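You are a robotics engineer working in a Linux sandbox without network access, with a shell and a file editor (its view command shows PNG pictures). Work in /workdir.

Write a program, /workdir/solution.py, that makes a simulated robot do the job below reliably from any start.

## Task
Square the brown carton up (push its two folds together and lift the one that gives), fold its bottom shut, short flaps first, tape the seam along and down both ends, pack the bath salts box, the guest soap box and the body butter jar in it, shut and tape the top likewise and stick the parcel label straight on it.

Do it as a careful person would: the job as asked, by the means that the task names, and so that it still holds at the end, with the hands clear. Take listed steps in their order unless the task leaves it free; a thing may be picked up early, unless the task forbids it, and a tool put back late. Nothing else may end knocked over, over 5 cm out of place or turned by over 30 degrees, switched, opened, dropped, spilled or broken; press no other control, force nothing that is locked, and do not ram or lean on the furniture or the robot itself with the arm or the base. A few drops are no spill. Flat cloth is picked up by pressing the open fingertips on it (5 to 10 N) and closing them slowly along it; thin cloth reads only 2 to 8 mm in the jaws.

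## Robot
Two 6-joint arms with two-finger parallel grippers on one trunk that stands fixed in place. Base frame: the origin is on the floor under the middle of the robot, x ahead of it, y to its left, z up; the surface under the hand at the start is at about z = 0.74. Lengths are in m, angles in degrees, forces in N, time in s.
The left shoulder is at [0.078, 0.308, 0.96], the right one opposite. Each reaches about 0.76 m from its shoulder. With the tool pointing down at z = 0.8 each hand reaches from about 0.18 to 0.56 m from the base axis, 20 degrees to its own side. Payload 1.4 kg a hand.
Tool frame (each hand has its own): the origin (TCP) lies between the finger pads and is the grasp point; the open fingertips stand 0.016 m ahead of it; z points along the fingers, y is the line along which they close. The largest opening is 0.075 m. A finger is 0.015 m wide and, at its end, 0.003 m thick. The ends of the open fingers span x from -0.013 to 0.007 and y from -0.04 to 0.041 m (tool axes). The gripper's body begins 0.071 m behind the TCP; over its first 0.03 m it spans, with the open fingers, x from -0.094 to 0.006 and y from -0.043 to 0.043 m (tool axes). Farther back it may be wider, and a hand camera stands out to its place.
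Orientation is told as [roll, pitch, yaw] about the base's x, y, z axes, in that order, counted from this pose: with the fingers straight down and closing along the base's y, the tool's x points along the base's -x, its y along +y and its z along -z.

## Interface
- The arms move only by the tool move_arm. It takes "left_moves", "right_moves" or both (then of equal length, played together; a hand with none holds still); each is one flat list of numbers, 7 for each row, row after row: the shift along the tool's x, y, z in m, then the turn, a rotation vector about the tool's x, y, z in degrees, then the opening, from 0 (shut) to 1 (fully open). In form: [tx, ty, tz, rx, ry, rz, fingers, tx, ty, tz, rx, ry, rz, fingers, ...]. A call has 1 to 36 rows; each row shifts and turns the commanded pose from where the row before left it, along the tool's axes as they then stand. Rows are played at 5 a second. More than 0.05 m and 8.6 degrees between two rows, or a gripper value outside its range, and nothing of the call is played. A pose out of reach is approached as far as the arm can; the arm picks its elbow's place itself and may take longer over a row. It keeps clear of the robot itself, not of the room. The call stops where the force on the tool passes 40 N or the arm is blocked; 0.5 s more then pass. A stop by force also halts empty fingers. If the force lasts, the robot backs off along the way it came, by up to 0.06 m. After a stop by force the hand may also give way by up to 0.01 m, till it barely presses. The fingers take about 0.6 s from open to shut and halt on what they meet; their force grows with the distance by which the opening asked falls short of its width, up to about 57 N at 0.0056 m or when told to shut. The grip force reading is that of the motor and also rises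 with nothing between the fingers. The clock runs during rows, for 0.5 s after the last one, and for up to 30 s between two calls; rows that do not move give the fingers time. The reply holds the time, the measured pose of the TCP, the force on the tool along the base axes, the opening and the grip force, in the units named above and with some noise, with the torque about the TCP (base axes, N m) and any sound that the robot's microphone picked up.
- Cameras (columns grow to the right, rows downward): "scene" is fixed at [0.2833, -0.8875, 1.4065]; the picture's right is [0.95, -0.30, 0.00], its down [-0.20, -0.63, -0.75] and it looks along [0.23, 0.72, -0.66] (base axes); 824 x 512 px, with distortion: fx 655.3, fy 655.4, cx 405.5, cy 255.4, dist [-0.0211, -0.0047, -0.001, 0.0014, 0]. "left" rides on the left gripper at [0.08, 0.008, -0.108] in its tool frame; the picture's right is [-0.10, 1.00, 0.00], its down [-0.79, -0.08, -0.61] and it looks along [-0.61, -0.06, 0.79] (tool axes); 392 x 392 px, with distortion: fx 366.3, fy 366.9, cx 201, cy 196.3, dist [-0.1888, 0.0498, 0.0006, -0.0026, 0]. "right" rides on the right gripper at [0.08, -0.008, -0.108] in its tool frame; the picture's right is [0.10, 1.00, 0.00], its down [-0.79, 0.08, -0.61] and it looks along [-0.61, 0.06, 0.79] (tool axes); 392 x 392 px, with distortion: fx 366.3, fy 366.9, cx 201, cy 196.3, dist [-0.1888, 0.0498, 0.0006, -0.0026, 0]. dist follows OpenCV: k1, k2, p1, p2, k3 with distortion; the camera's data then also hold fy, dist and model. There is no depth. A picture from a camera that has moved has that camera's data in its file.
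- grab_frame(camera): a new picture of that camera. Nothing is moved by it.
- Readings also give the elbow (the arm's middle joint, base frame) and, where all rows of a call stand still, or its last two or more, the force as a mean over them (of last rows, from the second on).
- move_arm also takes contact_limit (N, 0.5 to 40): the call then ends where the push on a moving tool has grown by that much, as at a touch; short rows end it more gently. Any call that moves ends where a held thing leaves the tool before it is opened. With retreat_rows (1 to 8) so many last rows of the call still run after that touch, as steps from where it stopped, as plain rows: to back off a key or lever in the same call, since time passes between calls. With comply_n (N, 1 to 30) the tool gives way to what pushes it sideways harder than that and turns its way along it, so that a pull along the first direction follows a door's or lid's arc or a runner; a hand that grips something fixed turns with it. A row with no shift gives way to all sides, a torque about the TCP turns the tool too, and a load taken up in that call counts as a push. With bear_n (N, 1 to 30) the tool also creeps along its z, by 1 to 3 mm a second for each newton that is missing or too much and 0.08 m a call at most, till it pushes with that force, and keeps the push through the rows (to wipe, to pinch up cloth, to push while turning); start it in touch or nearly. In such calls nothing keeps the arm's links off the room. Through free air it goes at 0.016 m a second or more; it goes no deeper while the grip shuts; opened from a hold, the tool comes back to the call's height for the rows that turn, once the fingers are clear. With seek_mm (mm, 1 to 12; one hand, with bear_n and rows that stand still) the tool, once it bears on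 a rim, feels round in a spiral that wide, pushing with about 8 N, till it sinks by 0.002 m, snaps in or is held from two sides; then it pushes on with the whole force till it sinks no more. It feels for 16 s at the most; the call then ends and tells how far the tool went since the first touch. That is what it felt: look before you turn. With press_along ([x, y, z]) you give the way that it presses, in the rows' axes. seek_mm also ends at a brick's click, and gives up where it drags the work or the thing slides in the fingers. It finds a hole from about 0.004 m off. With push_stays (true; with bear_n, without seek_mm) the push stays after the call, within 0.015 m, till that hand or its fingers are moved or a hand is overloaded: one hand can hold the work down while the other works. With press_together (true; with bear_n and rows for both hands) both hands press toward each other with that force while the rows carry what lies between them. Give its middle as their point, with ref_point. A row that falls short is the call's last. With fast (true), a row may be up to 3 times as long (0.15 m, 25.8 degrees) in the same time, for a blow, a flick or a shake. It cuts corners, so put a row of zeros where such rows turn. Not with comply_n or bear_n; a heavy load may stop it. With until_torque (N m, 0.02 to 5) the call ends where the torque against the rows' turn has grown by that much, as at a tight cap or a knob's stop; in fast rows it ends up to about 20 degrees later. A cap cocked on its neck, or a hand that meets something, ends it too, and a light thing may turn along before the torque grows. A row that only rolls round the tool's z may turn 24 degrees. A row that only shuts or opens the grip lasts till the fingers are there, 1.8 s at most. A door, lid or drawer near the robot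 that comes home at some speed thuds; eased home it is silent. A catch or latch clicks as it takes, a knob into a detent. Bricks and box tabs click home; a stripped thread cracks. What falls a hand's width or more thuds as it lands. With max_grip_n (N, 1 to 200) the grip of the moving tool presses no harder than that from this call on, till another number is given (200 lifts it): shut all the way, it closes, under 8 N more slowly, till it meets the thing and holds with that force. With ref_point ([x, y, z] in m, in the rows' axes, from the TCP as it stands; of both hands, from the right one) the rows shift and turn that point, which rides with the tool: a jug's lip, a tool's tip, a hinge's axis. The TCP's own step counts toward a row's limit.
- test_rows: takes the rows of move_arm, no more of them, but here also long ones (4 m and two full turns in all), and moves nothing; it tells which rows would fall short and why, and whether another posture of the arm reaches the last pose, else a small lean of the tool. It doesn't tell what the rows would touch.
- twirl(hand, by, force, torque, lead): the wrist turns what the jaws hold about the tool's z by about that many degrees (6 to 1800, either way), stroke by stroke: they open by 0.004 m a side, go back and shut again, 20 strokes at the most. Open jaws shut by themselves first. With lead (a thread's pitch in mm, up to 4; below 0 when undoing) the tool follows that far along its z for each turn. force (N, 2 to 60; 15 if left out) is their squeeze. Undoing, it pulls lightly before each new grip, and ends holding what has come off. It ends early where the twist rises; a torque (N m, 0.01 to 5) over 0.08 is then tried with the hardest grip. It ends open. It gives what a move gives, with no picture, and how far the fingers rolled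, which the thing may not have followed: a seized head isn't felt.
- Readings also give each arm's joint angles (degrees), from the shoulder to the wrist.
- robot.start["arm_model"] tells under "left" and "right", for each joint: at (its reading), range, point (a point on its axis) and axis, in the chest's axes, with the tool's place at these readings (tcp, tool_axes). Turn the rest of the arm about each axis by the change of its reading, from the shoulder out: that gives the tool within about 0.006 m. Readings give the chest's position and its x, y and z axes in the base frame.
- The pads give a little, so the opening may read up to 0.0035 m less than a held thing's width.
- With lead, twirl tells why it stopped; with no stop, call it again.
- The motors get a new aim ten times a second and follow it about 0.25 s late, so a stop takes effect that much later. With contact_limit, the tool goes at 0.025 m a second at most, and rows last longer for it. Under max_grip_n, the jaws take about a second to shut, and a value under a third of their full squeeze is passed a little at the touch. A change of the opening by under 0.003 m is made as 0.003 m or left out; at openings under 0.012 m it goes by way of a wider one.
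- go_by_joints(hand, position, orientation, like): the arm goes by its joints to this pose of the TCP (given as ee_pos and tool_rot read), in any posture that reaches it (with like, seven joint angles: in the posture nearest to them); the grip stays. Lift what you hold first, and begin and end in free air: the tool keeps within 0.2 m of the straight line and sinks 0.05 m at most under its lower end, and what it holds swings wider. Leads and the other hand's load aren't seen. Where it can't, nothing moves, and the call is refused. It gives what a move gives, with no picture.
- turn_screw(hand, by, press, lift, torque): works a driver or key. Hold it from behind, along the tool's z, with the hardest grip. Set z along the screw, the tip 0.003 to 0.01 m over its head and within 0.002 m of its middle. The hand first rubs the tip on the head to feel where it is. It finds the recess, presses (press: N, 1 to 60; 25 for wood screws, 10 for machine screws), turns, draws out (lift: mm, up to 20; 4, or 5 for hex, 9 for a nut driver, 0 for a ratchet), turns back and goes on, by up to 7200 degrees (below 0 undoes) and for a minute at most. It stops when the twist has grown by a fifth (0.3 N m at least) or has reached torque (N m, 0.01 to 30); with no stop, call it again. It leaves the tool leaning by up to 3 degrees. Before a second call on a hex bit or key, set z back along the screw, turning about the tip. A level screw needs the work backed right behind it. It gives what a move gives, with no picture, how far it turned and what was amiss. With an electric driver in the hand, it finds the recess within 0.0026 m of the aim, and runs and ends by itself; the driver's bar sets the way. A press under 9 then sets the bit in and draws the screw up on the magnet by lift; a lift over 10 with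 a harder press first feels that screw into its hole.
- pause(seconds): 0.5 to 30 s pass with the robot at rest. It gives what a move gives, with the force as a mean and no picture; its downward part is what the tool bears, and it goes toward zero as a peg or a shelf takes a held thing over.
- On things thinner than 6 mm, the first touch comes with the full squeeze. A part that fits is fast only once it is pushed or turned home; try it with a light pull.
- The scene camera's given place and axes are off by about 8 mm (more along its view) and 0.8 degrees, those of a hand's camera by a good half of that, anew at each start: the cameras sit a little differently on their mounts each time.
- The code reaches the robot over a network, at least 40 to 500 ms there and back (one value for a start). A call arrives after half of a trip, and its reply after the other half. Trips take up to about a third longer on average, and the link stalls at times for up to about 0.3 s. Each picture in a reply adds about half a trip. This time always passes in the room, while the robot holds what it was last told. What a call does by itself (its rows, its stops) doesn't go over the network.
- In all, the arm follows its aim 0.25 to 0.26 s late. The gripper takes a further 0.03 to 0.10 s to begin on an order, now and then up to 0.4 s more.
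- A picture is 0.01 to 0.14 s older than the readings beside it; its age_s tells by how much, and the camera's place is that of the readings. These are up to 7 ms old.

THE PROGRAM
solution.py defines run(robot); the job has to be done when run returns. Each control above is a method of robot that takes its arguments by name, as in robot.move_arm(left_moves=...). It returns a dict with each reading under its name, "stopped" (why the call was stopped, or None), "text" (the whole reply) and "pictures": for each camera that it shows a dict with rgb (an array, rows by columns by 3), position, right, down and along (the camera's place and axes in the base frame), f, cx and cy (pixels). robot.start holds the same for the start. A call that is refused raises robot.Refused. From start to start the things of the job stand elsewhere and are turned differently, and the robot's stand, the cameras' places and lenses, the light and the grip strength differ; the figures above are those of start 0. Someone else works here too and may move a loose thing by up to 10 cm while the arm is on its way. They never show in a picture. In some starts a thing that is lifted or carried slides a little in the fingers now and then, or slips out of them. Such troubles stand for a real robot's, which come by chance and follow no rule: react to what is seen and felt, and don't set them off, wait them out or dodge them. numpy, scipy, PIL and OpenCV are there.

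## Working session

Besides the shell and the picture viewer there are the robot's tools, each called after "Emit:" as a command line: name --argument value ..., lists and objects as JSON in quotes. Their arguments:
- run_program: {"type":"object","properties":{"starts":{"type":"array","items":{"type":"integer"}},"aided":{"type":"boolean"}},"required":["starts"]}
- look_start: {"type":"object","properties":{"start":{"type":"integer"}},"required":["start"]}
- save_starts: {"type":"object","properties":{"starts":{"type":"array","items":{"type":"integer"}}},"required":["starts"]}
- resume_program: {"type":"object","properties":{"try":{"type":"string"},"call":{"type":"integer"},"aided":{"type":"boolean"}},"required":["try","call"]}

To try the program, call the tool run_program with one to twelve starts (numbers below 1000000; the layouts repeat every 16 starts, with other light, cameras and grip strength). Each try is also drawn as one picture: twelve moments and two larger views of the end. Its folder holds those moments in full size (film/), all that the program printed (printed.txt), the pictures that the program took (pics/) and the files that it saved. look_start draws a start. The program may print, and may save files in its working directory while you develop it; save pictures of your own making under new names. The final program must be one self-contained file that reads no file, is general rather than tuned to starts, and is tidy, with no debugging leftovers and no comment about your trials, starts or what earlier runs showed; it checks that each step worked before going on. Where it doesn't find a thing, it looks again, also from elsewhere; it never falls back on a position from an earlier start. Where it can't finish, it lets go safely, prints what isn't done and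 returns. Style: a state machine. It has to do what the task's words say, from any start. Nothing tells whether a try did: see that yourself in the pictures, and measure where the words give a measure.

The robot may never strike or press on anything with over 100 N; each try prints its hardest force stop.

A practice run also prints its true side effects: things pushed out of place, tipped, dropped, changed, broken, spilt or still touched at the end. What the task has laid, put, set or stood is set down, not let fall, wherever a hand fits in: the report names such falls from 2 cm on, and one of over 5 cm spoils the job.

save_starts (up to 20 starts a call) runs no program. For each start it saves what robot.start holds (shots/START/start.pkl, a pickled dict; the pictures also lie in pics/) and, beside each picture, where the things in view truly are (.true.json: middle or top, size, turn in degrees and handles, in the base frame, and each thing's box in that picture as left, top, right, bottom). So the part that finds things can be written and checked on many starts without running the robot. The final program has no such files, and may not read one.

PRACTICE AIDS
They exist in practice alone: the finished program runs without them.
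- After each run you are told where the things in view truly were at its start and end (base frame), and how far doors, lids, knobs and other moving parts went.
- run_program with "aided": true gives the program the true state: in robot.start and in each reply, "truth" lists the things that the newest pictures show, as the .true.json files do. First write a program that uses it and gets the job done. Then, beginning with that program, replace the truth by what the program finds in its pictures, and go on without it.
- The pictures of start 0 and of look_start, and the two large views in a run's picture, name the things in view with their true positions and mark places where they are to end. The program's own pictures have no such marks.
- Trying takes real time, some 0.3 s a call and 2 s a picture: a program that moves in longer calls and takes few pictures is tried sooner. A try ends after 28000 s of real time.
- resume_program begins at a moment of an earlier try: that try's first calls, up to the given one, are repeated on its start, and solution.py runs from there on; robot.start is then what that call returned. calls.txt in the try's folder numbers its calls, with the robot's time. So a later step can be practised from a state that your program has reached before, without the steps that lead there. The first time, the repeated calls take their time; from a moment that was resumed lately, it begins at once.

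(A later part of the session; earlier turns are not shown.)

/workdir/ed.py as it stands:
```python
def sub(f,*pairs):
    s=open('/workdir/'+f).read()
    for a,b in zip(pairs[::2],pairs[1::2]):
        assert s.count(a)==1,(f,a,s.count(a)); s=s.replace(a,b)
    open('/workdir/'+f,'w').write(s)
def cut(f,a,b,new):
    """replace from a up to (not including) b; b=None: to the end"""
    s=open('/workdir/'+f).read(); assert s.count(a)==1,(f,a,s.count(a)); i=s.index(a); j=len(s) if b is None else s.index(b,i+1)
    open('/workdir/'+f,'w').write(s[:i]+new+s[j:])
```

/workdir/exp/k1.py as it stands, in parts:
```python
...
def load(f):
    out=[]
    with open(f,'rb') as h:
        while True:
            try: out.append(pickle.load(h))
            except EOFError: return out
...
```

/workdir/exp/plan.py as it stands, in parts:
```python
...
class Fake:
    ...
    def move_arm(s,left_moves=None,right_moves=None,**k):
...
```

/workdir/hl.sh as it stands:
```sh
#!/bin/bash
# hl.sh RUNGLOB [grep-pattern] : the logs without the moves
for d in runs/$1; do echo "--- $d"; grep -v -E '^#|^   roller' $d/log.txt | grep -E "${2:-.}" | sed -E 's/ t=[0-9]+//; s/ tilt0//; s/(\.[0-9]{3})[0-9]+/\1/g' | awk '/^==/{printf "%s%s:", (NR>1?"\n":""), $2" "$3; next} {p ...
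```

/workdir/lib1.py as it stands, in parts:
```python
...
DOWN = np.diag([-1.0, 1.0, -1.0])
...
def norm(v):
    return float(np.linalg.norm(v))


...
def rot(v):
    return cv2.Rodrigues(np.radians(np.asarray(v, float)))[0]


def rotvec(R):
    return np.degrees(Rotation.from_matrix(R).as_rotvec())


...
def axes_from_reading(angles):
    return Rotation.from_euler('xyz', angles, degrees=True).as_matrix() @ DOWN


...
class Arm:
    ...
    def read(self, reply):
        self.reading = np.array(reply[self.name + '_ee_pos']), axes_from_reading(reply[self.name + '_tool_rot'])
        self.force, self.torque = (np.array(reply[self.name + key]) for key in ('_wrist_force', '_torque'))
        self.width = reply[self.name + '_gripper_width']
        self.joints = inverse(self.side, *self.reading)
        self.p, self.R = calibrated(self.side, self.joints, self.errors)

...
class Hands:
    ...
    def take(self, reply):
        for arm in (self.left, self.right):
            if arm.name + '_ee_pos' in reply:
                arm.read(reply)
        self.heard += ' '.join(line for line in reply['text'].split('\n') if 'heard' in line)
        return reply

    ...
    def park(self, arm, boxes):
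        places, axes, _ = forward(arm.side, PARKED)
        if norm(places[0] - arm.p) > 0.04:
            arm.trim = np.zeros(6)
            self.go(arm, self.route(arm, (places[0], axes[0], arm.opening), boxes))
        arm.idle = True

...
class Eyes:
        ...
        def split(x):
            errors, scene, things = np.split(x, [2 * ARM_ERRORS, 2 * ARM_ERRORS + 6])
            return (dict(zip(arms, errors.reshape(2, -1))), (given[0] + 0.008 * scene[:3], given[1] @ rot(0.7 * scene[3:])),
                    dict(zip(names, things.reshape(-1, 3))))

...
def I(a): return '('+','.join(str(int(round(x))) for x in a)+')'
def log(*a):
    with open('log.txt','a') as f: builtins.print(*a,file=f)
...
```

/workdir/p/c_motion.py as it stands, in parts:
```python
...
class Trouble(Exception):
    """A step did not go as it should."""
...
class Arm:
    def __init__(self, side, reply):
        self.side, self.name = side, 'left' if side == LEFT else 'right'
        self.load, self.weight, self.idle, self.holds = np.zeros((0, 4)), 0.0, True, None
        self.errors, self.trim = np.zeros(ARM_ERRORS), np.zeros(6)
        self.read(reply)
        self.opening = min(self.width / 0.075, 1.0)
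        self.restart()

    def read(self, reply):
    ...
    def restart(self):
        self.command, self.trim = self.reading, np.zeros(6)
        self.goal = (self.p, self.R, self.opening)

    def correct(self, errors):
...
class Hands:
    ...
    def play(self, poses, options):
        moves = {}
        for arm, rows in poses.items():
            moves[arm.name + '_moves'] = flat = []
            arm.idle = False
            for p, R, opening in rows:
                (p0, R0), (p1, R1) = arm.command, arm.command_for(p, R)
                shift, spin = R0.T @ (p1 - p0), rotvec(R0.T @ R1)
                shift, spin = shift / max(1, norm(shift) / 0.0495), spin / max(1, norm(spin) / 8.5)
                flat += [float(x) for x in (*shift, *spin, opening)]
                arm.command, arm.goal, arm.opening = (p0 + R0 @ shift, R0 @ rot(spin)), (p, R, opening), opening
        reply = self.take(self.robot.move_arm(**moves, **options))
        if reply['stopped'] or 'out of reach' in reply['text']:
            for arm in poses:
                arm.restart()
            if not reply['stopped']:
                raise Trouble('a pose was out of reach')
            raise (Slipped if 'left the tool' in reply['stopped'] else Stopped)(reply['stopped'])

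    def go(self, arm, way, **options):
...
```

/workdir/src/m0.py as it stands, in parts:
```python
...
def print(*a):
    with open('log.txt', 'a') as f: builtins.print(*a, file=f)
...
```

```bash
cd /workdir && sed -n '/def see(/,$p' p/g_survey.py; cat p/k_pack.py; grep -h "^IN" runs/10[59]_*/log.txt | grep "salts" | uniq | cut -c1-100
```

```text
    def see(self, name):
        """Look where a thing stands now, farther round if it is not where it was."""
        old, left, right = self.places.get(name, self.homes[name]), self.hands.left, self.hands.right
        for attempt in range(6):
            target = on_table(old, 0.03) + 0.09 * heading(old[2]) * (name == 'gun') + 0.1 * heading(90 * attempt) * (attempt > 1)
            inside = self.carton.surrounds(target)
            views = self.eyes.look(target, self.boxes(), (right,) if inside or name == 'gun' else (left, right),
                                   spread=(0.06, 0.06, 0.02), distances=(0.33, 0.5), lowest=76 if inside else 55)
            place, *quality = find(name, views, old, 0.11 + 0.03 * attempt, screens=self.carton.panels())
            log('SEE', name, I((place - old) * [1000, 1000, 1]), np.round(quality, 2), true_miss(self, name, place))
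            if plain(*quality):
                self.places[name] = place
                return place
        raise NotFound('the ' + name + ' was not found')

    def confirm(self, name, arm):
        """With the hand about to touch a thing: has it been moved meanwhile?"""
        old = self.places[name]
        place, share, colours = find(name, self.eyes.glance(arm), old, 0.11, screens=self.carton.panels())
        log('CONFIRM', name, I((place - old) * [1000, 1000, 1]), np.round([share, colours], 2), true_miss(self, name, place))
        turned = name != 'jar' and abs(wrap(place[2] - old[2], 180)) > 12
        if share > 0.8 and colours > 0.5 and (turned or norm((place - old)[:2]) > 0.012):
            self.places[name] = place
            raise Trouble('the ' + name + ' has been moved')

    def see_carton(self):
        """Look at the carton. If it is not about as expected, try the other ways in which it can stand or lie."""
        for _ in range(3):
            likely = self.carton
            self.views = views = self.eyes.look(likely.middle + 0.05 * UP, self.boxes(), (self.hands.right, self.hands.left),
                                                distances=(0.38, 0.56))
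            carton, support, share = find_carton(views, likely, 0.11, range(-24, 25, 6))
            if share < 0.6 or support < 120:
                log('DOUBT', cstr(carton), round(support), round(share, 2))
                fits = [find_carton(views, Carton(*likely.place[:2], -90, 90, flaps, lower, lying), 0.2, turns, skews)
                        for flaps, lower in likely.ways()
                        for lying, turns, skews in ((True, range(-45, 46, 9), (FLAT_SKEW, 15, 30, 45, 65, 88)),
                                                    (False, range(-60, 120, 9), [90] if lower else (60, 75, 90)))]
                carton, support, share = max([(carton, support, share), *fits], key=lambda fit: fit[1])
            log('CARTON', cstr(carton), round(support), round(share, 2), true_miss(self, 'carton', carton))
            self.carton = carton
            if share >= 0.55 and support >= 120:
                return carton
            self.carton = likely
        raise NotFound('the carton was not found')

    def see_right_end(self):
        end = self.carton.rim + LONG / 2 * self.carton.u - 0.02 * UP
        return self.eyes.views_round(self.hands.right, [end] * 2, self.boxes(), distances=(0.25, 0.42), lowest=20, facing=self.carton.u)

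    def confirm_carton(self, *arms):
        """Settle the hands next to the carton: has it been moved meanwhile?"""
        self.hands.settle(*arms)
        views, old = self.eyes.glance(*arms), self.carton
        carton, support, share = find_carton(views, old, 0.11, range(-18, 19, 6))
        before = sum(view.support(old.shape()) for view in views)
        log('CONFIRM', cstr(carton), round(support), round(before), round(share, 2), true_miss(self, 'carton', carton))
        if share > 0.6 and support > before + 100 and norm(carton.place - old.place) > 0.02:
            self.carton = carton
            raise Trouble('the carton has been moved')


# ---------------------------------------------------------------- packing

SLOTS = {'salts': (0.0, 0.036), 'soap': (-0.044, -0.034), 'jar': (0.044, -0.034)}
SLANTS = np.arange(-35, 36, 5)
ITEM_GRIPS = np.array([aim([sind(slant), 0, -cosd(slant)], x=[1, 0, 0]) for slant in SLANTS])


def grip_height(name):
    return SIZES[name][2] / 2 + 0.008


def item_balls(name):
    """Balls that fill an item, in its own axes from the grip point; the first is its middle."""
    length, width, height = SIZES[name]
    return np.array([(x * (length - height) / 2, y * (width - height) / 2, -0.008, height / 2)
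                     for x, y in ((0, 0), (1, 1), (1, -1), (-1, 1), (-1, -1))])


def over_item(name, places, lift=0.0):
    """For each of the item's places: the hand's place, and its axes for each grip."""
    points = np.array([on_table(place, TRAY_FLOOR - TABLE + grip_height(name) + lift) for place in places])
    return points[:, None], np.array([rot(place[2] * UP) for place in places])[:, None] @ ITEM_GRIPS


def reach_margins(bench, arm, name, places):
    hand, boxes = hand_balls(1.0) + [0, 0, 0, -0.004], bench.boxes(name)
    return np.minimum(*(arm.margin(*over_item(name, places, lift), hand, boxes) for lift in (0, 0.06))).clip(max=0.016)


def ways_to_take(bench, arm, name):
    """For each grip: the margin that the arm has at best, and the yaw for it. The fingers turn a box that is a little askew."""
    turns = np.arange(0, 360, 6)
    askew = np.abs(wrap(turns, 180)) * (name != 'jar')
    places = bench.places[name] + turns[askew < 15, None] * UP
    margins = reach_margins(bench, arm, name, places) - 0.0003 * askew[askew < 15, None]
    rolls = inverse(arm.side, on_table(places[0]), np.array([rot(yaw * UP) @ ITEM_GRIPS[0] for yaw in places[:, 2]]))[:, 5]
    return margins.max(0), places[(margins - 1e-6 * np.abs(rolls)[:, None]).argmax(0), 2]


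def surroundings(carton):
    """All that lies outside the open carton's walls and flaps."""
    return [Box(middle + 0.048 * axes[:, 1] + FLAP / 2 * UP, axes, [0.2, 0.05, (depth + FLAP) / 2])
            for middle, axes, _, depth in map(carton.wall, range(4))]


def packing_poses(bench, name):
    """For each grip: the room that the hand has at best in the carton, and that pose."""
    carton, (along, across) = bench.carton, SLOTS[name]
    leans, sides = np.repeat(np.arange(-6, 19, 3), 2), np.tile([0, 180], 9)
    axes = np.array([rot(lean * carton.u) @ rot((carton.yaw + side) * UP) for lean, side in zip(leans, sides)])[:, None] @ ITEM_GRIPS
    points = carton.place + along * carton.u + across * carton.v + np.outer(2 * CARD + grip_height(name) + 0.0004 * abs(leans), UP)
    rooms = bench.hands.right.margin(points[:, None], axes, hand_balls(0.3, tips=False), surroundings(carton)).clip(max=0.014)
    rooms -= 0.0004 * abs(leans - 150 * across)[:, None]
    return rooms.max(0), [(points[best], axes[best, i]) for i, best in enumerate(rooms.argmax(0))]


def take_item(bench, arm, name, yaw, grip):
    hands, (points, axes) = bench.hands, over_item(name, [(*bench.places[name][:2], yaw)])
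    pose = (points[0, 0], axes[0, grip], 1.0)
    hands.travel(arm, [raised(pose, 0.06), raised(pose, 0.04)], bench.boxes())
    hands.settle(arm)
    bench.confirm(name, arm)
    hands.go(arm, pose, step=0.012)
    hands.go(arm, (None, None, 0.0), max_grip_n=20)
    log('width', arm.width)
    if abs(arm.width - SIZES[name][1] + 0.002) > 0.006:
        raise Trouble('the ' + name + ' is not between the fingers')
    balls = item_balls(name)
    arm.load, arm.weight = np.column_stack([balls[:, :3] @ ITEM_GRIPS[grip], balls[:, 3]]), 1.5
    arm.holds = (name, bench.places.pop(name), arm.goal)
    hands.go(arm, raised(arm.goal, 0.06), step=0.015)


def set_down(bench, arm, name, way):
    """Lower the item along the way, let go, and come back."""
    hands, opening = bench.hands, (SIZES[name][1] + 0.01) / 0.075
    hands.travel(arm, way[:1], bench.boxes())
    hands.go(arm, way[1:-1], step=0.02)
    hands.settle(arm)
    hands.go(arm, raised(way[-1], -0.004), step=0.008)
    arm.load, arm.weight, arm.holds = arm.load[:0], 0.0, None
    hands.go(arm, [(*way[-1][:2], opening)] * 3 + [(p, R, opening) for p, R, _ in way[-2::-1]], step=0.02, max_grip_n=200)


def hand_over(bench, name, grips):
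    """The left hand sets the item on or beside the tray, where the right one can take it with one of these grips."""
    left, right, tray = bench.hands.left, bench.hands.right, bench.places['tray']
    spots = np.array([(tray[0] + x, tray[1] + y, yaw) for x in np.arange(-0.07, 0.03, 0.015) for y in np.arange(-0.22, 0.08, 0.015)
                      for yaw in range(0, 360, 15)])
    corners = np.array([on_table(spot, 0.02) + item_balls(name)[:, :3] @ rot(spot[2] * UP).T for spot in spots])
    beside, radius = Box(on_table(tray), tray[2], [0.1, 0.105, 1]).distance(corners), SIZES[name][2] / 2 + 0.008
    flat = (beside.max(1) < -radius) | (beside.min(1) > radius + 0.01) & (corners[..., 0].min(1) > tray[0] - 0.11 + radius)
    spots = spots[flat & (np.min([box.distance(corners).min(1) for box in bench.boxes(name, 'tray')], 0) > radius + 0.012)]
    if not len(spots):
        raise Trouble('there is no room to pass the ' + name + ' on')
    takes, yaws = ways_to_take(bench, left, name)
    retakes = np.max([reach_margins(bench, right, name, spots + turn * UP)[:, grips] for turn in (0, 180)], (0, 2))[:, None]
    scores = np.minimum(np.minimum(takes, reach_margins(bench, left, name, spots)), retakes) + 0.1 * retakes
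    scores -= 8e-5 * abs(SLANTS) + 1e-5 * abs(wrap(spots[:, 2:] - yaws)) + 0.003 * spots[:, 1:2]
    spot, grip = np.unravel_index(scores.argmax(), scores.shape)
    log('relay', name, I(spots[spot] * [1000, 1000, 1]), SLANTS[grip], round(scores.max() * 1000))
    if scores.max() < 0:
        raise Trouble('the ' + name + ' is out of reach')
    take_item(bench, left, name, yaws[grip], grip)
    points, axes = over_item(name, [spots[spot]])
    set_down(bench, left, name, [(points[0, 0] + height * UP, axes[0, grip], 0.0) for height in (0.06, 0.015, 0)])
    bench.places[name] = spots[spot]


def pack(bench, name):
    """Set the item in the carton, or first within the right hand's reach."""
    right, carton = bench.hands.right, bench.carton
    (rooms, poses), (takes, yaws) = packing_poses(bench, name), ways_to_take(bench, right, name)
    grips = rooms > rooms.max() - 0.004
    scores = np.where(grips, takes + 0.5 * (rooms - rooms.max()), -1)
    log('rooms', name, I(rooms * 1000), I(rotvec(poses[scores.argmax()][1] @ ITEM_GRIPS[scores.argmax()].T)), 'direct', round(scores.max() * 1000))
    if scores.max() < 0.005:
        return hand_over(bench, name, grips)
    grip = scores.argmax()
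    take_item(bench, right, name, yaws[grip], grip)
    p, R = poses[grip]
    inward = -carton.v * ((p - carton.place) @ carton.v)
    steps = ((0.21, 0.8), (0.17, 0.7), (0.13, 0.6), (0.09, 0.4), (0.055, 0))
    way = right.fit([p + height * UP + share * inward for height, share in steps], R, np.zeros(3), 0.5, surroundings(carton), gap=0.008)
    set_down(bench, right, name, [(p, R, 0.0) for p, R, _ in way] + [(p + 0.015 * UP, R, 0.0), (p, R, 0.0)])
    bench.places[name] = np.array([*p[:2], carton.yaw])


IN salts(-282,72,23)t0 soap(-324,-22,19)t0 jar(42,-36,27)t0
IN salts(-282,73,23)t0 soap(-42,-34,22)t0 jar(41,-36,27)t0
IN salts(2,42,26)t0 soap(-42,-34,22)t0 jar(41,-36,27)t0
IN salts(3,42,26)t0 soap(-41,-34,22)t0 jar(42,-36,27)t0
IN salts(-330,74,23)t0 soap(-370,-21,19)t0 jar(44,-35,27)t0
IN salts(-328,81,23)t0 soap(-44,-36,22)t0 jar(44,-36,27)t0
IN salts(0,40,26)t0 soap(-44,-36,22)t0 jar(44,-36,27)t0
IN salts(1,40,26)t0 soap(-44,-37,22)t0 jar(44,-35,27)t0
IN salts(-300,17,23)t0 soap(-404,19,19)t0 jar(44,-32,27)t0
IN salts(-300,18,23)t0 soap(-40,-35,22)t0 jar(44,-32,27)t0
IN salts(3,44,26)t0 soap(-40,-35,22)t0 jar(44,-32,27)t0
IN salts(4,43,26)t0 soap(-41,-36,22)t0 jar(44,-32,27)t0
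IN salts(-322,0,23)t0 soap(-358,-96,19)t0 jar(44,-29,27)t0
IN salts(-316,32,23)t0 soap(-41,-25,22)t0 jar(43,-29,27)t0
IN salts(-3,36,26)t0 soap(-32,-46,22)t5 jar(43,-30,27)t0
IN salts(-3,36,26)t0 soap(-32,-47,22)t4 jar(43,-29,27)t0
IN salts(-280,76,23)t0 soap(-320,-20,19)t0 jar(44,-35,27)t0
IN salts(-280,76,23)t0 soap(-46,-35,22)t0 jar(44,-35,27)t0
IN salts(-1,39,26)t0 soap(-46,-35,22)t0 jar(44,-35,27)t0
IN salts(-2,39,26)t0 soap(-45,-35,22)t0 jar(44,-35,27)t0
IN salts(-382,54,23)t0 soap(-428,-39,19)t0 jar(42,-35,27)t0
IN salts(-381,63,23)t0 soap(-44,-36,22)t0 jar(41,-36,27)t0
IN salts(-1,44,26)t0 soap(-44,-36,22)t0 jar(41,-36,27)t0
IN salts(-1,44,26)t0 soap(-44,-37,22)t0 jar(41,-36,27)t0
IN salts(-308,33,23)t0 soap(-410,47,19)t0 jar(45,-32,27)t0
IN salts(-316,32,23)t0 soap(-165,44,15)t0 jar(44,-32,27)t0
IN salts(-324,129,23)t0 soap(-375,38,19)t0 jar(42,-35,27)t0
IN salts(-323,137,23)t0 soap(-47,-34,22)t0 jar(41,-34,27)t0
IN salts(-3,41,26)t0 soap(-47,-34,22)t0 jar(41,-34,27)t0
IN salts(-3,42,26)t0 soap(-47,-35,22)t0 jar(42,-34,27)t0
IN salts(-373,-40,23)t0 soap(-280,-86,19)t0 jar(43,-35,27)t0
IN salts(-371,-38,23)t0 soap(-41,-35,22)t0 jar(44,-34,27)t0
IN salts(0,40,26)t0 soap(-41,-35,22)t0 jar(44,-34,27)t0
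IN salts(0,40,26)t0 soap(-42,-35,22)t0 jar(43,-35,27)t0
IN salts(-2,39,26)t0 soap(-44,-36,22)t0 jar(42,-36,27)t0
IN salts(-4,38,26)t0 soap(-47,-37,22)t0 jar(40,-38,27)t0
IN salts(-5,35,26)t0 soap(-49,-39,22)t0 jar(38,-40,27)t0
IN salts(-60,58,27)t2 soap(-80,6,25)t2 jar(2,5,26)t2
IN salts(-326,107,23)t0 soap(-365,12,19)t0 jar(46,-36,27)t0
IN salts(-326,107,23)t0 soap(-42,-37,22)t0 jar(46,-36,27)t0
IN salts(2,42,26)t0 soap(-42,-37,22)t0 jar(46,-36,27)t0
IN salts(2,43,26)t0 soap(-42,-36,22)t0 jar(46,-35,27)t0
```

```bash
cd /workdir && cat > st.sh <<'EOF'
#!/bin/bash
# st.sh RUN fromcall tocall : log lines between the calls
awk -v a=$2 -v b=$3 '/^#/{n=substr($1,2)+0} /^==/{n=$3} n>=a&&n<=b' runs/$1/log.txt | grep -v roller | sed -E 's/ t-?90 z[0-9]+//; s/ t=[0-9]+//; s/stopped in row/STOP/' | cut -c1-${W:-140}
EOF
chmod +x st.sh; W=150 ./st.sh 109_start7 664 673; W=150 ./st.sh 109_start5 708 714; W=150 ./st.sh 109_start5 734 742; W=100 ./st.sh 109_start11 560 622 | sed -E 's/ up\(.*//' 
```

```text
#664 L(431,-58,916)e(-1,-2,7)f(1,0,2)w45 up(441,-181,-88,90)(-1,1,5,-1) 
#665 R(433,-302,911)e(-7,-1,2)f(0,0,2)w45 up(441,-181,-88,90)(-1,1,5,-1) 
#667 L(434,-57,910)e(1,-2,1)f(-2,0,3)w45 R(439,-301,909)e(-1,0,-1)f(-1,0,2)w45 up(441,-181,-88,90)(-1,1,5,-1) 
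CONFIRM up(442,-181,-88,90)(-2,1,3,-1) 152 78 0.73 miss(1,0,0,0)(-1,0,-1,0)
#672 L(443,-77,855)e(4,60,28)f(3,0,8)w45 R(460,-275,855)e(17,-51,28)f(0,-2,15)w45 up(444,-176,-87,90)(-1,0,5,0) STOP 18 (left hand): F at 40 N 
PRINT short_flaps: STOP 18 (left hand): the force on the tool passed its limit at 40 N (the readings are from after the stop); the commanded pose is n
== recover 673
#708 L(460,-11,900)e(1,12,-8)f(-6,3,-2)w45 R(450,-268,911)e(-1,3,2)f(-1,2,1)w45 up(461,-149,-92,90)(-1,0,1,-1) 
CONFIRM up(460,-149,-92,89)(-4,0,-1,-3) 139 82 0.69 miss(-1,0,0,0)(-3,0,-2,-2)
#713 L(463,-74,869)e(3,34,42)f(-8,7,12)w48 R(454,-192,860)e(-3,-3,32)f(-6,-1,3)w45 up(461,-149,-92,90)(-1,82,1,54) STOP 17 (left hand): F at 46 N 
PRINT short_flaps: STOP 17 (left hand): the force on the tool passed its limit at 46 N (the readings are from after the stop); the commanded pose is n
== recover 714
#734 L(466,-114,839)e(5,-7,12)f(-4,4,3)w45 R(457,-185,829)e(0,4,3)f(-7,-1,3)w44 up(461,-149,-92,90)(-1,107,1,101) 
#736 L(465,-79,947)e(6,-1,2)f(-3,1,-4)w45 R(459,-221,942)e(6,-3,-3)f(-1,0,-4)w45 up(461,-149,-92,90)(-1,60,1,57) 
== judge 736
#737 R(379,-136,1098)e(0,0,1)f(4,-2,2)w75 up(461,-149,-92,90)(-1,60,1,57) 
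#738 L(438,-63,1078)e(5,-1,-17)f(2,-1,-2)w75 up(461,-149,-92,90)(-1,60,1,57) 
CARTON up(462,-148,-92,90)(-1,60,1,57) 536 0.75 miss(1,1,0,0)(0,0,0,0)
== far_flap 742
lean 20
#561 L(519,178,753)e(0,-3,1)f(0,0,3)w75
#562 L(520,178,752)e(1,-3,0)f(-5,2,1)w50
width 0.05
#563 L(522,182,809)e(3,1,-3)f(1,0,-5)w50
#564 L(515,-46,822)e(15,-12,10)f(-9,8,-2)w50
#565 L(511,-44,777)e(12,-11,9)f(-7,7,0)w50
#567 L(504,-39,771)e(5,-5,4)f(11,-9,-3)w50
#568 L(507,-41,760)e(8,-8,12)f(0,0,2)w50
#569 L(508,-43,817)e(9,-9,5)f(-2,2,-3)w60
== pack 569
#570 L(364,-47,1032)e(4,-9,4)f(5,-5,3)w75
#571 R(428,-140,1045)e(-1,-4,-4)f(-2,-1,1)w75
SEE soap (5,-8,0) [0.98 0.89] miss(-2,1,0) tilt0
rooms soap (-4,1,7,6,-1,-7,-13,-21,-26,-14,-2,8,7,2,-8) (-5,5,-91) direct 3
relay soap (508,-33,180) -25 3
#576 R(368,-378,1010)e(4,3,1)f(1,0,-2)w75
#577 L(510,-52,799)e(4,-11,6)f(2,-3,1)w75
#579 L(510,-45,795)e(5,-4,2)f(-6,5,0)w75
CONFIRM soap (0,1,-180) [1.   0.41] miss(-2,2,0) tilt0
#583 L(508,-43,756)e(3,-2,3)f(0,0,2)w75
#584 L(511,-44,754)e(6,-3,2)f(-9,9,0)w50
width 0.0498
#585 L(511,-45,809)e(6,-4,-3)f(1,-1,-4)w50
#586 L(528,-45,824)e(12,-12,11)f(-10,8,-2)w50
#587 L(528,-47,779)e(12,-13,11)f(0,0,1)w50
#589 L(520,-39,773)e(4,-6,6)f(10,-9,-3)w50
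#590 L(522,-41,762)e(6,-7,13)f(0,0,2)w50
#591 L(523,-42,819)e(7,-8,6)f(1,0,-2)w60
== pack 591
#592 L(395,-35,1004)e(0,0,-4)f(6,-4,2)w75
#593 R(420,-146,1013)e(0,0,0)f(-1,-1,2)w75
SEE soap (3,-9,0) [0.99 0.94] miss(-3,1,0) tilt0
rooms soap (-4,1,7,6,-1,-7,-13,-21,-26,-14,-2,8,7,2,-8) (-5,5,-91) direct 3
relay soap (508,-33,180) -25 3
#598 R(367,-378,1008)e(3,4,-1)f(5,0,2)w75
#599 L(528,-56,805)e(10,-13,12)f(0,0,3)w75
#601 L(530,-50,806)e(11,-8,13)f(10,-9,0)w75
CONFIRM soap (0,1,-180) [1.   0.33] miss(-3,2,1) tilt0
#605 L(533,-52,774)e(15,-10,21)f(0,0,2)w75
#606 L(536,-54,774)e(17,-11,21)f(1,0,1)w0
width 0.0
PRINT pack: the soap is not between the fingers
== recover 607
#608 L(536,-54,774)e(0,0,0)f(9,-7,2)w0
#609 L(521,-55,997)e(4,-3,3)f(-6,7,-4)w0
== judge 609
#610 R(398,-371,1070)e(2,-1,1)f(4,0,2)w75
#611 L(460,-44,1010)e(-1,-1,-9)f(9,0,0)w75
CARTON
IN salts(-316,32,23)t0 soap(-165,44,15)t0 jar(44,-32,27)t0
== pack 615
#616 L(411,-70,959)e(-2,-4,-2)f(2,-1,-2)w75
#617 R(463,-178,1028)e(0,1,-2)f(-6,4,-2)w75
SEE soap (-2,-31,-15) [0.96 0.96] miss(-3,1,0) tilt0
rooms soap (-4,1,7,6,-1,-7,-13,-21,-26,-14,-2,8,7,2,-8) (5,5,89) direct -7
relay soap (493,-33,180) -30 -21
PRINT pack: the soap is out of reach
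== recover 622
== judge 622
```

```bash
cd /workdir && W=150 ./st.sh 109_start5 700 708; W=150 ./st.sh 109_start5 726 730 | grep '^#'; grep -n "def give" -A12 p/b_kinematics.py; grep -n "STIFF\|^def bending" -A1 p/b_kinematics.py | head; W=130 ./st.sh 109_start1 632 640 | grep -v "^=="; W=130 ./st.sh 109_start8 829 837 | grep -v "^=="
```

```text
== short_flaps 703
#704 R(364,-373,1020)e(0,8,11)f(0,0,0)w75 up(461,-149,-92,90)(-1,0,1,-1) 
#705 L(454,-18,903)e(-4,6,-5)f(-3,1,2)w45 up(461,-149,-92,90)(-1,0,1,2) 
#706 R(446,-261,925)e(-5,10,15)f(0,-1,1)w45 up(461,-149,-92,90)(-1,0,1,-7) 
#708 L(460,-11,900)e(1,12,-8)f(-6,3,-2)w45 R(450,-268,911)e(-1,3,2)f(-1,2,1)w45 up(461,-149,-92,90)(-1,0,1,-1) 
CONFIRM up(460,-149,-92,89)(-4,0,-1,-3) 139 82 0.69 miss(-1,0,0,0)(-3,0,-2,-2)
#726 L(449,-53,898)e(-9,1,-15)f(10,-6,0)w45 up(461,-149,-92,90)(-1,45,1,28) 
#727 R(446,-225,907)e(-7,0,-1)f(0,-1,2)w45 up(461,-149,-92,90)(-1,45,1,28) 
#729 L(459,-54,913)e(0,1,0)f(5,-4,0)w45 R(452,-224,906)e(-1,0,-2)f(5,-1,2)w45 up(461,-149,-92,90)(-1,45,1,28) 
78:def give(side, joints, force, at):
79-    """By how much the soft joints give way to a force on this point of the hand."""
80-    places, axes, _ = forward(side, joints + np.degrees(1e-3 * np.eye(7, 6, -1)))
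81-    work = (places + axes @ at) @ force
82-    return np.degrees(1e3 * (work[1:] - work[0]) / JOINT_STIFFNESS)
83-
84-
85-def slack(joints):
86-    return np.minimum(joints - JOINT_LOW, JOINT_HIGH - joints)
87-
88-
89-def hand_balls(opening, tips=True):
90-    """Rows of (x, y, z, radius) in tool axes that outline the hand."""
9:JOINT_STIFFNESS = np.array([300, 350, 250, 15, 14.5, 15])
10-TIP = np.array([0.0, 0.0, 0.016])
--
60:def bending(side, joints):
61-    """How the joints may stand off their readings: one row of angles for each unknown of the calibration."""
--
82:    return np.degrees(1e3 * (work[1:] - work[0]) / JOINT_STIFFNESS)
83-
#632 R(544,-273,849)e(3,1,3)f(3,0,0)w4 up(459,-210,-88,90)(0,87,48,99) 
#633 R(547,-274,847)e(1,0,5)f(-9,-2,9)w4 up(461,-210,-87,90)(0,87,48,98) 
#634 L(446,-71,954)e(4,-1,-8)f(6,-5,0)w0 up(461,-210,-87,90)(0,87,48,87) 
#635 L(507,-84,903)e(16,-19,13)f(1,0,3)w38 up(461,-210,-87,90)(0,87,48,87) 
#637 L(496,-71,903)e(5,-6,13)f(4,-3,-4)w38 up(461,-210,-87,90)(0,87,48,87) 
#638 L(515,-110,907)e(13,3,25)f(-9,16,6)w38 up(466,-224,-94,90)(0,87,49,87) 
#639 L(510,-111,893)e(8,2,12)f(-7,11,3)w0 up(467,-225,-95,90)(0,87,49,87) 
PRINT far_flap: the long flap is not between the fingers
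#829 R(569,-228,848)e(1,2,1)f(-1,-2,3)w4 up(486,-164,-89,90)(0,87,47,94) 
#830 R(573,-229,847)e(0,1,4)f(-10,-3,8)w4 up(490,-163,-89,90)(0,87,48,93) 
#831 L(477,-37,967)e(4,-14,6)f(-1,0,-4)w0 up(490,-163,-89,90)(0,87,48,87) 
#832 L(528,4,873)e(7,24,-14)f(6,-1,-4)w38 up(490,-163,-89,90)(0,87,48,87) 
#834 L(515,-16,873)e(-6,5,-14)f(-2,1,3)w38 up(490,-163,-89,90)(0,87,48,87) 
#835 L(527,-59,865)e(-3,10,-15)f(-8,13,6)w38 up(495,-175,-94,90)(0,87,49,87) 
#836 L(526,-65,865)e(-5,4,-14)f(0,0,3)w0 up(494,-171,-93,90)(0,87,50,87) 
PRINT far_flap: the long flap is not between the fingers
```

```bash
cd /workdir && grep -h "out of reach" runs/109_start7/log.txt | grep '^#' | cut -c60-400 | head -2; python3 -W ignore - <<'EOF'
import pickle,glob
from lib1 import *
def obs(r):
    f=open(f'runs/{r}/obs.pkl','rb'); O=[]
    while True:
        try: O.append(pickle.load(f))
        except EOFError: return O
O=obs('109_start7')
for o in O:
    if 'out of reach' in o.get('text',''): print([l for l in o['text'].split('\n') if 'out of reach' in l]); break
# true command by integration under either hypothesis
for r in ('109_start1','109_start8'):
  O=obs(r)
  for both in (0,1):
    C={a:(np.array(O[0][a+'_ee_pos']),axes_from_reading(O[0][a+'_tool_rot'])) for a in('left','right')}; out=[]
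    for o in O[1:]:
        if o['call']!='move_arm': continue
        for a in C:
            for row in np.array(o['kw'].get(a+'_moves',[])).reshape(-1,7): p,R=C[a]; C[a]=(p+R@row[:3],R@rot(row[3:6]))
        if o['stopped']:
            for a in C:
                if both or a+'_moves' in o['kw']: C[a]=(np.array(o[a+'_ee_pos']),axes_from_reading(o[a+'_tool_rot']))
        if 'left_moves' in o['kw']: out.append(norm(C['left'][0]-o['left_ee_pos'])*1000)
    print(r,both,[round(float(np.median(x)),1) for x in np.array_split(out,10)])
EOF
```

```text
e(-12,-11,86)f(2,-1,5)w0 up(298,-146,-122,90)(1,0,5,1) t92 z795 right hand out of reach, approached as far as the arm can: row 1 (row 1: the arm would meet the robot's body; short by 0.007 m and 1.0 degrees)
-7,-11,79)f(2,0,3)w0 up(298,-146,-122,90)(1,0,5,1) t92 z795 right hand out of reach, approached as far as the arm can: row 2 (row 2: the arm would meet the robot's body; short by 0.028 m and 4.0 degrees)
["right hand out of reach, approached as far as the arm can: row 1 (row 1: the arm would meet the robot's body; short by 0.007 m and 1.0 degrees)"]
109_start1 0 [4.7, 11.3, 15.8, 15.9, 15.4, 19.8, 25.9, 35.5, 30.0, 35.2]
109_start1 1 [4.7, 4.5, 5.6, 3.7, 4.7, 4.6, 5.6, 7.0, 4.0, 4.1]
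109_start8 0 [4.4, 11.2, 17.2, 17.8, 23.0, 24.6, 32.0, 44.2, 33.4, 37.2]
109_start8 1 [4.2, 4.9, 4.6, 5.2, 4.2, 4.9, 5.6, 5.9, 4.5, 4.5]
```

```bash
cd /workdir && cp lib1.py /tmp/lib.py && python3 - <<'EOF'
s=open('/tmp/lib.py').read()
s+='''
def run(robot):
    h=Hands(robot); a=h.right
    def show(t,r):
        h.take(r); log(t,I((a.reading[0]-a.command[0])*1000),np.round(rotvec(a.command[1].T@a.reading[1]),1),r['time'],r['stopped'],[l for l in r['text'].split('\\n') if not l.startswith(('time','left','right_','chest','right joints'))])
    zero=lambda:show('zero',robot.move_arm(right_moves=[0,0,0,0,0,0,1]*2))
    def sync():
        p,R=a.command
        show('sync',robot.go_by_joints(hand='right',position=[float(x) for x in p],orientation=[float(x) for x in Rotation.from_matrix(R@DOWN).as_euler('xyz',degrees=True)]))
    h.park(a,[]); zero(); sync(); zero(); zero()
    show('off',robot.move_arm(right_moves=[0.02,0.01,0,3,0,0,1])); sync(); zero(); zero()
    for k in range(3): sync()
    zero()
    r=robot.move_arm(right_moves=[0,0,-0.04,0,0,0,1]*12); show('far',r); a.command=a.reading; zero()
    r=robot.move_arm(right_moves=[0,0,0.04,0,0,0,1]*1); a.command=(a.command[0]+.04*a.command[1][:,2],a.command[1]); show('back',r)
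'''
open('solution.py','w').write(s)
EOF
```

```text
(no output)
```

Emit:
run_program --starts '[0]' --aided true

```text
start 0: the program ran to its end; ended at 20 s after 16 calls; force stops 0; side effects: none; picture: runs/110_start0/film.png
truly, at the start (base frame, m): brown carton middle [0.499, -0.241, 0.742], turned -100.0 degrees; bath salts box middle [0.547, 0.049, 0.763], turned -89.0 degrees; brown carton inside top [0.455, -0.234, 0.828], turned -100.0 degrees; guest soap box middle [0.452, 0.089, 0.759], turned -89.0 degrees; body butter jar middle [0.454, -0.008, 0.764], turned -89.0 degrees; parcel label middle [0.674, 0.067, 0.815], turned -96.0 degrees; brown carton front bottom flap middle [0.406, -0.225, 0.742], turned to 0.0 degrees (shut 90.0, open 0.0); brown carton left bottom flap middle [0.417, -0.191, 0.749], turned to 0.0 degrees (shut 90.0, open 0.0); brown carton back bottom flap middle [0.376, -0.392, 0.752], turned to 0.0 degrees (shut 90.0, open 0.0); brown carton left wall middle [0.505, -0.207, 0.749], turned to 2.0 degrees (shut 90.0, open 0.0); brown carton right bottom flap middle [0.374, -0.427, 0.745], turned to -0.0 degrees (shut 90.0, open 0.0); brown carton back wall middle [0.469, -0.409, 0.752], turned to 178.0 degrees (shut 90.0, open 0.0); brown carton right wall middle [0.462, -0.443, 0.745], turned to 2.0 degrees (shut 90.0, open 0.0); brown carton left top flap middle [0.594, -0.223, 0.749], turned to 0.0 degrees (shut 90.0, open 0.0); brown carton front top flap middle [0.591, -0.258, 0.742], turned to 0.0 degrees (shut 90.0, open 0.0); brown carton back top flap middle [0.561, -0.425, 0.752], turned to 0.0 degrees (shut 90.0, open 0.0)
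truly, at the end (base frame, m): bath salts box middle [0.547, 0.049, 0.763], turned -89.0 degrees; brown carton inside top [0.455, -0.234, 0.828], turned -100.0 degrees; body butter jar middle [0.454, -0.008, 0.764], turned -89.0 degrees; parcel label middle [0.674, 0.067, 0.815], turned -96.0 degrees; brown carton back bottom flap middle [0.376, -0.392, 0.752], turned to 0.0 degrees (shut 90.0, open 0.0); brown carton right bottom flap middle [0.374, -0.427, 0.745], turned to -0.0 degrees (shut 90.0, open 0.0); brown carton back wall middle [0.469, -0.409, 0.752], turned to 178.0 degrees (shut 90.0, open 0.0); brown carton right wall middle [0.462, -0.443, 0.745], turned to 2.0 degrees (shut 90.0, open 0.0); brown carton front bottom flap middle [0.406, -0.225, 0.742], turned to 0.0 degrees (shut 90.0, open 0.0); brown carton left bottom flap middle [0.417, -0.191, 0.749], turned to 0.0 degrees (shut 90.0, open 0.0); brown carton back top flap middle [0.561, -0.425, 0.752], turned to 0.0 degrees (shut 90.0, open 0.0); brown carton right top flap middle [0.551, -0.459, 0.745], turned to -0.0 degrees (shut 90.0, open 0.0); brown carton left wall middle [0.505, -0.207, 0.749], turned to 2.0 degrees (shut 90.0, open 0.0); brown carton front top flap middle [0.591, -0.258, 0.742], turned to 0.0 degrees (shut 90.0, open 0.0); blue tape gun middle [0.512, -0.628, 0.769], turned 1.0 degrees; brown carton left top flap middle [0.594, -0.223, 0.749], turned to 0.0 degrees (shut 90.0, open 0.0)
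truly, parts that move: brown carton front bottom flap turns from 90 (shut) to 0 (open) degrees: 0 at the start, 0 to 0 on the way, 0 at the end; brown carton left bottom flap turns from 90 (shut) to 0 (open) degrees: 0 at the start, 0 to 0 on the way, 0 at the end; brown carton back bottom flap turns from 90 (shut) to 0 (open) degrees: 0 at the start, 0 to 0 on the way, 0 at the end; brown carton left wall turns from 90 (shut) to 0 (open) degrees: 2 at the start, 2 to 2 on the way, 2 at the end; brown carton right bottom flap turns from 90 (shut) to 0 (open) degrees: -0 at the start, -0 to -0 on the way, -0 at the end; brown carton back wall turns from 90 (shut) to 0 (open) degrees: 178 at the start, 178 to 178 on the way, 178 at the end; brown carton right wall turns from 90 (shut) to 0 (open) degrees: 2 at the start, 2 to 2 on the way, 2 at the end; brown carton left top flap turns from 90 (shut) to 0 (open) degrees: 0 at the start, 0 to 0 on the way, 0 at the end
```

```bash
cd /workdir && cut -c1-330 runs/110_start0/log.txt
```

```text
zero (0,1,0) [0.3 0.4 0.6] 2.8 None []
sync (-1,0,-1) [0.3 0.4 0.6] 3.8 None []
zero (-1,0,-1) [0.3 0.4 0.5] 5.1 None []
zero (-1,0,-1) [0.3 0.4 0.5] 6.3 None []
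off (-18,16,-6) [ 2.3  0.6 -0.6] 7.6 None []
sync (1,-2,-1) [ 1.  -0.6  0.8] 8.7 None []
zero (1,-1,0) [ 0.5 -0.2  0.5] 10.1 None []
zero (1,-1,0) [ 0.5 -0.2  0.5] 11.4 None []
sync (1,-1,0) [ 0.5 -0.2  0.5] 12.5 None []
sync (1,-1,0) [ 0.5 -0.2  0.4] 13.5 None []
sync (1,-1,0) [ 0.5 -0.2  0.4] 14.5 None []
zero (1,-1,0) [ 0.5 -0.2  0.4] 15.8 None []
far (-12,2,54) [ 0.5 -0.4  0.4] 17.2 None ['right hand out of reach, approached as far as the arm can: row 2 (row 2: joint 4 at its end (1 is at the shoulder); short by 0.026 m and 0.0 degrees)']
zero (0,0,0) [-0.2  0.   0. ] 18.5 None []
back (-7,4,-1) [-0.3  2.2 -0.3] 19.5 None []
```

```bash
cd /workdir && cat > /tmp/e.py <<'EOF'
from ed import *
sub('p/c_motion.py',"""        self.opening = min(self.width / 0.075, 1.0)
        self.restart()
""","""        self.command, self.opening = self.reading, min(self.width / 0.075, 1.0)
        self.restart()
""","""        self.command, self.trim = self.reading, np.zeros(6)
        self.goal = (self.p, self.R, self.opening)
""","""        \"\"\"Plan on from where the hand is.\"\"\"
        self.goal, self.trim = (self.p, self.R, self.opening), np.zeros(6)
""","""        if reply['stopped'] or 'out of reach' in reply['text']:
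            for arm in poses:
                arm.restart()
            if not reply['stopped']:
                raise Trouble('a pose was out of reach')
            raise (Slipped if 'left the tool' in reply['stopped'] else Stopped)(reply['stopped'])
""","""        if reply['stopped']:
            for arm in (self.left, self.right):
                arm.command = arm.reading
                arm.restart()
            raise (Slipped if 'left the tool' in reply['stopped'] else Stopped)(reply['stopped'])
        if 'out of reach' in reply['text']:
            for arm in poses:
                arm.command = arm.reading
                arm.restart()
                with contextlib.suppress(self.robot.Refused):
                    self.robot.go_by_joints(hand=arm.name, position=list(reply[arm.name + '_ee_pos']),
                                            orientation=list(reply[arm.name + '_tool_rot']), like=list(reply[arm.name + '_joint angles']))
            raise Trouble('a pose was out of reach')
""")
EOF
PYTHONPATH=. python3 /tmp/e.py; grep -n "restart()" p/*.py | cut -c1-60; python3 - <<'EOF'
import pickle
o=pickle.load(open('/workdir/runs/110_start0/obs.pkl','rb')); print([k for k in o if k.startswith('left')], type(o['left_ee_pos']))
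EOF
sed -n '/def glance/,/def views_round/p; /^def find_carton/,/^def tape_share/p' p/f_eyes.py
```

```text
p/c_motion.py:37:        self.restart()
p/c_motion.py:173:                arm.restart()
p/c_motion.py:178:                arm.restart()
p/c_motion.py:219:        arm.restart()
p/z_job.py:177:                arm.restart()
p/z_job.py:195:                arm.restart()
    def glance(self, *arms):
        self.hands.wait(0.5)
        return [self.view(arm) for arm in (None, *arms)]

    def views_round(self, arm, targets, boxes, **options):
def find_carton(views, likely, reach, turns, skews=None):
    """The carton that fits the pictures best among those that stand or lie like the likely one, and how well it does."""
    def carton(x):
        return Carton(*x[:4], x[4:], likely.lower, likely.lying)

    def support(x, seen, flap=None):
        shape = carton(x).shape(flap)
        return sum(view.support(shape) for view in seen)

    def best_of(tries):
        fits = [refine_place(lambda x: carton(x).shape(), x, [0.02, 0.02, 5, 5, 5, 5, 5, 5], views) for x in tries]
        return max(fits, key=lambda fit: support(fit[0], fit[2]))

    others = [(likely.yaw + turn, skew, *likely.flaps) for turn in turns for skew in skews or [likely.skew]]
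    first, _, aligned = best_of(x for _, x in search(lambda x: carton(x).shape(), views, likely.place, reach, others, 0.008)[:5])
    x = first
    for flap in () if likely.lying else (0, 2, 1, 3):
        tries = [np.where(np.arange(8) == 4 + flap, angle, x) for angle in range(-12, 93, 4)]
        x = max(tries, key=lambda x: support(x, aligned, flap) - 0.2 * abs(x[4 + flap] - likely.flaps[flap]))
    x, share, aligned = best_of([x for x in (x, first) if min(x[[4, 6]]) < 62] + [np.array([*first[:3], 90, 90, 90, 90, 90])])
    return carton(x), support(x, aligned), share


def tape_share(views, carton, points):Traceback (most recent call last):
  File "<stdin>", line 2, in <module>
FileNotFoundError: [Errno 2] No such file or directory: '/workdir/runs/110_start0/obs.pkl'
```

```bash
cd /workdir && W=120 ./st.sh 109_start8 1118 1150 | grep -v "^#" ; W=110 ./st.sh 109_start8 478 486 | sed -E 's/legs\(.*\)//' ; W=200 ./hl.sh 109_start7 | sed -n 5,16p | cut -c1-170; W=200 ./hl.sh 109_start7 | grep -A3 -m2 "^spin" | cut -c1-250;  W=250 ./hl.sh 109_start5 | grep -A2 -m1 "^turn_over"
```

```text
== label 1121
SEE label (0,1,0) [1.   0.88] miss(-1,1,0) tilt0
pitch (5, -1) 0.0198
CONFIRM label (-15,-1,1) [0.86 0.59] miss(-16,0,1) tilt0
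PRINT label: the label has been moved
== recover 1135
== judge 1137
CARTON up(475,-210,-89,90)(90,90,90,90) 328 0.86 miss(2,0,0,0)(0,0,0,0)
TAPED 1.0 1.0 1.0
== label 1143
SEE label (15,0,-1) [1.  0.9] miss(-1,1,0) tilt0
pitch (5, -1) 0.0198
#478 R(416,-581,803)e(2,2,1)f(-1,1,2)w53  
CONFIRM gun (0,1,0) [0.91 0.92] miss(0,0,-1) tilt0
#482 R(416,-579,753)e(1,4,2)f(-1,0,3)w53  
#483 R(417,-580,753)e(3,3,2)f(-1,-1,1)w22  
gunwidth 0.022
#484 R(426,-583,820)e(11,0,8)f(1,-1,0)w0 : the held thin
PRINT tape: STOP 4 (right hand): the held thing left the tool; the commanded pose is now the measured one
== recover 485
#486 R(426,-583,820)e(0,0,0)f(0,0,0)w0  
stand 110: grasp ('left', 0, -48, -1, '(30,8,15,22,30,40,48,58,65,72,80,82,78)') 39; CONFIRM lie(413,-199,-88,86)(3,2,-2,2) 175 143 0.83 miss(1,0,0,0);
judge 131: CARTON legs(367,-178,-90,83)(0,0,0,-1) 413 0.85 miss(0,1,-1,0)(0,0,-1,-1);
shift 136: drag right [1, 30, -1] 19; CONFIRM legs(367,-178,-90,83)(-2,0,0,-1) 266 222 0.82 miss(0,1,-1,1)(-2,0,-1,-1);
judge 149: CARTON legs(420,-180,-77,71)(2,1,0,-2) 619 0.76 miss(0,0,-1,1)(2,2,-1,-2);
shift 155: drag right [1, 30, -1] 19; CONFIRM legs(421,-179,-77,71)(-1,-1,0,-3) 182 154 0.72 miss(1,1,-1,1)(-1,0,-1,-3);
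judge 168: CARTON legs(442,-182,-89,70)(-1,1,0,-2) 706 0.75 miss(0,0,0,0)(-1,1,-1,-2);
short_flaps 174: CONFIRM legs(443,-182,-89,70)(-2,-1,-1,-3) 200 173 0.61 miss(2,0,0,-1)(-2,0,-2,-3);
judge 186: CARTON legs(449,-188,-87,83)(-10,43,-14,39) 669 0.74 miss(2,1,0,0)(1,2,-1,-1);
short_flaps 192: CONFIRM legs(449,-187,-87,82)(-12,40,-14,39) 325 220 0.79 miss(2,1,0,0)(-1,-1,0,-1);
judge 204: CARTON legs(461,-193,-84,86)(-8,57,-14,68) 730 0.77 miss(1,1,0,0)(1,-1,0,1);
shift 210: drag right [0, -30, 1] 22; CONFIRM legs(461,-190,-84,85)(-9,57,-14,68) 300 288 0.81 miss(2,3,0,-1)(1,-1,0,1);
judge 223: CARTON legs(438,-171,-90,85)(-8,56,-14,67) 717 0.8 miss(0,0,0,0)(1,-1,-1,0);
spin 373: CONFIRM legs(473,-187,-88,90)(90,90,90,90) 135 113 0.7 miss(1,1,0,1)(0,0,0,0);
judge 387: CARTON legs(486,-233,-15,89)(90,90,90,90) 310 0.76 miss(1,1,0,0)(0,0,0,0);
spin 394: CONFIRM legs(486,-232,-16,90)(90,90,90,90) 160 112 0.7 miss(1,3,0,0)(0,0,0,0);
judge 408: DOUBT legs(461,-124,-108,89)(90,90,90,90) -144 0.24; CARTON legs(487,-246,-52,90)(90,90,90,90) 349 0.76 miss(2,2,0,0)(0,0,0,0);
spin 415: CONFIRM legs(487,-246,-53,91)(90,90,90,90) 143 111 0.78 miss(1,2,-1,1)(0,0,0,0);
judge 429: CARTON legs(453,-230,-90,90)(90,90,90,90) 172 0.73 miss(1,0,0,0)(0,0,0,0); TAPED 0.54 1.0 0.0;
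turn_over 479: CONFIRM legs(471,-186,-90,91)(90,90,90,90) 115 110 0.63 miss(0,0,0,0)(0,0,0,0); gap 6.562e-05;
judge 500: DOUBT up(479,-223,-86,91)(-1,-1,40,1) 13 0.35; CARTON legs(478,-223,-86,90)(90,90,90,90) 374 0.77 miss(1,1,1,-1)(0,0,0,0); TAPED 1.0 1.0 1.0;
turn_over 506: CONFIRM legs(477,-224,-87,91)(90,90,90,90) 97 64 0.64 miss(0,0,0,0)(0,0,0,0); gap -0.000;
```

```bash
cd /workdir && W=110 ./st.sh 109_start7 116 148 | grep "^#"; grep -h -A12 "^drag" runs/10[159]_*/log.txt | grep -E "^drag|^CARTON" | cut -c1-42 | paste - - | head -20
```

```text
#116 L(281,-176,924)e(1,1,0)f(1,-1,2)w46 lie(412,-199,-87,86)(0,0,0,0) t0 z828 
#120 L(310,-210,909)e(0,3,1)f(-1,6,2)w46 lie(412,-199,-87,86)(0,0,0,0) t0 z828 
#121 L(311,-214,914)e(1,-1,6)f(0,-1,3)w17 lie(413,-199,-87,85)(0,0,-4,0) t-0 z828 
#122 L(330,-210,938)e(-2,0,-6)f(0,0,0)w3 lie(415,-194,-90,85)(0,0,-2,0) t5 z839 STOP 4 (left hand): the held t
#123 L(343,-205,967)e(1,1,-3)f(-1,0,-5)w3 up(421,-201,-89,68)(0,0,0,1) t13 z856 
#124 L(348,-201,991)e(0,0,-3)f(0,0,-4)w3 up(411,-198,-90,74)(0,0,0,1) t21 z869 
#125 L(351,-197,1014)e(0,0,-5)f(0,0,-5)w3 up(399,-194,-90,79)(0,0,0,1) t28 z885 
#126 L(352,-193,1035)e(1,-1,-3)f(2,-6,-2)w3 up(376,-192,-90,82)(1,0,0,1) t38 z898 
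#127 L(349,-188,1044)e(2,0,-5)f(-1,0,-5)w3 legs(357,-186,-90,83)(0,0,0,0) t45 z903 
#128 L(341,-182,1052)e(2,1,1)f(-3,8,-5)w3 legs(329,-183,-90,84)(0,0,0,0) t54 z913 
#129 L(332,-177,1041)e(2,2,1)f(-5,8,-5)w3 legs(301,-175,-90,84)(0,0,0,0) t62 z904 
#130 L(466,-176,972)e(-5,2,-1)f(-10,10,-3)w27 legs(367,-178,-89,83)(0,0,1,0) 
#131 L(465,-175,1028)e(-1,1,-8)f(0,0,-2)w42 legs(367,-178,-89,83)(0,0,1,0) 
#132 L(382,-23,1109)e(1,-1,-4)f(2,-1,-1)w74 legs(367,-178,-89,83)(0,0,1,0) 
#137 L(366,377,1010)e(2,-4,1)f(6,0,3)w74 legs(367,-178,-89,83)(0,0,1,0) 
#138 R(364,-306,1031)e(-3,-4,2)f(3,0,2)w44 legs(367,-178,-89,83)(0,0,1,0) 
#140 R(366,-301,1027)e(-1,0,-2)f(-4,-1,-4)w44 legs(367,-178,-89,83)(0,0,1,0) 
#144 R(361,-302,977)e(-5,0,-2)f(5,0,2)w44 legs(367,-178,-89,83)(0,0,1,0) 
#145 R(363,-301,977)e(-3,1,-2)f(4,-1,3)w3 legs(367,-181,-89,83)(0,0,1,0) 
#146 R(437,-295,978)e(-7,3,-4)f(-6,0,-3)w3 legs(413,-179,-76,70)(0,0,1,0) 
#148 R(443,-297,981)e(-1,1,0)f(3,0,2)w3 legs(420,-179,-76,70)(0,-1,1,0) 
drag right [1, 15, -1] 20	drag right [2, 30, -1] 20
drag right [0, -30, 1] 22	drag right [1, 30, -1] 19
drag left [0, 45, -1] 15	CARTON legs(441,-173,-93,89)(-2,61,0,54) 3
drag right [0, -30, 1] 22	drag right [2, 30, -1] 21
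drag right [1, 30, -1] 19	drag right [1, 30, -1] 19
drag right [0, -30, 1] 22	drag right [2, 30, -1] 19
```

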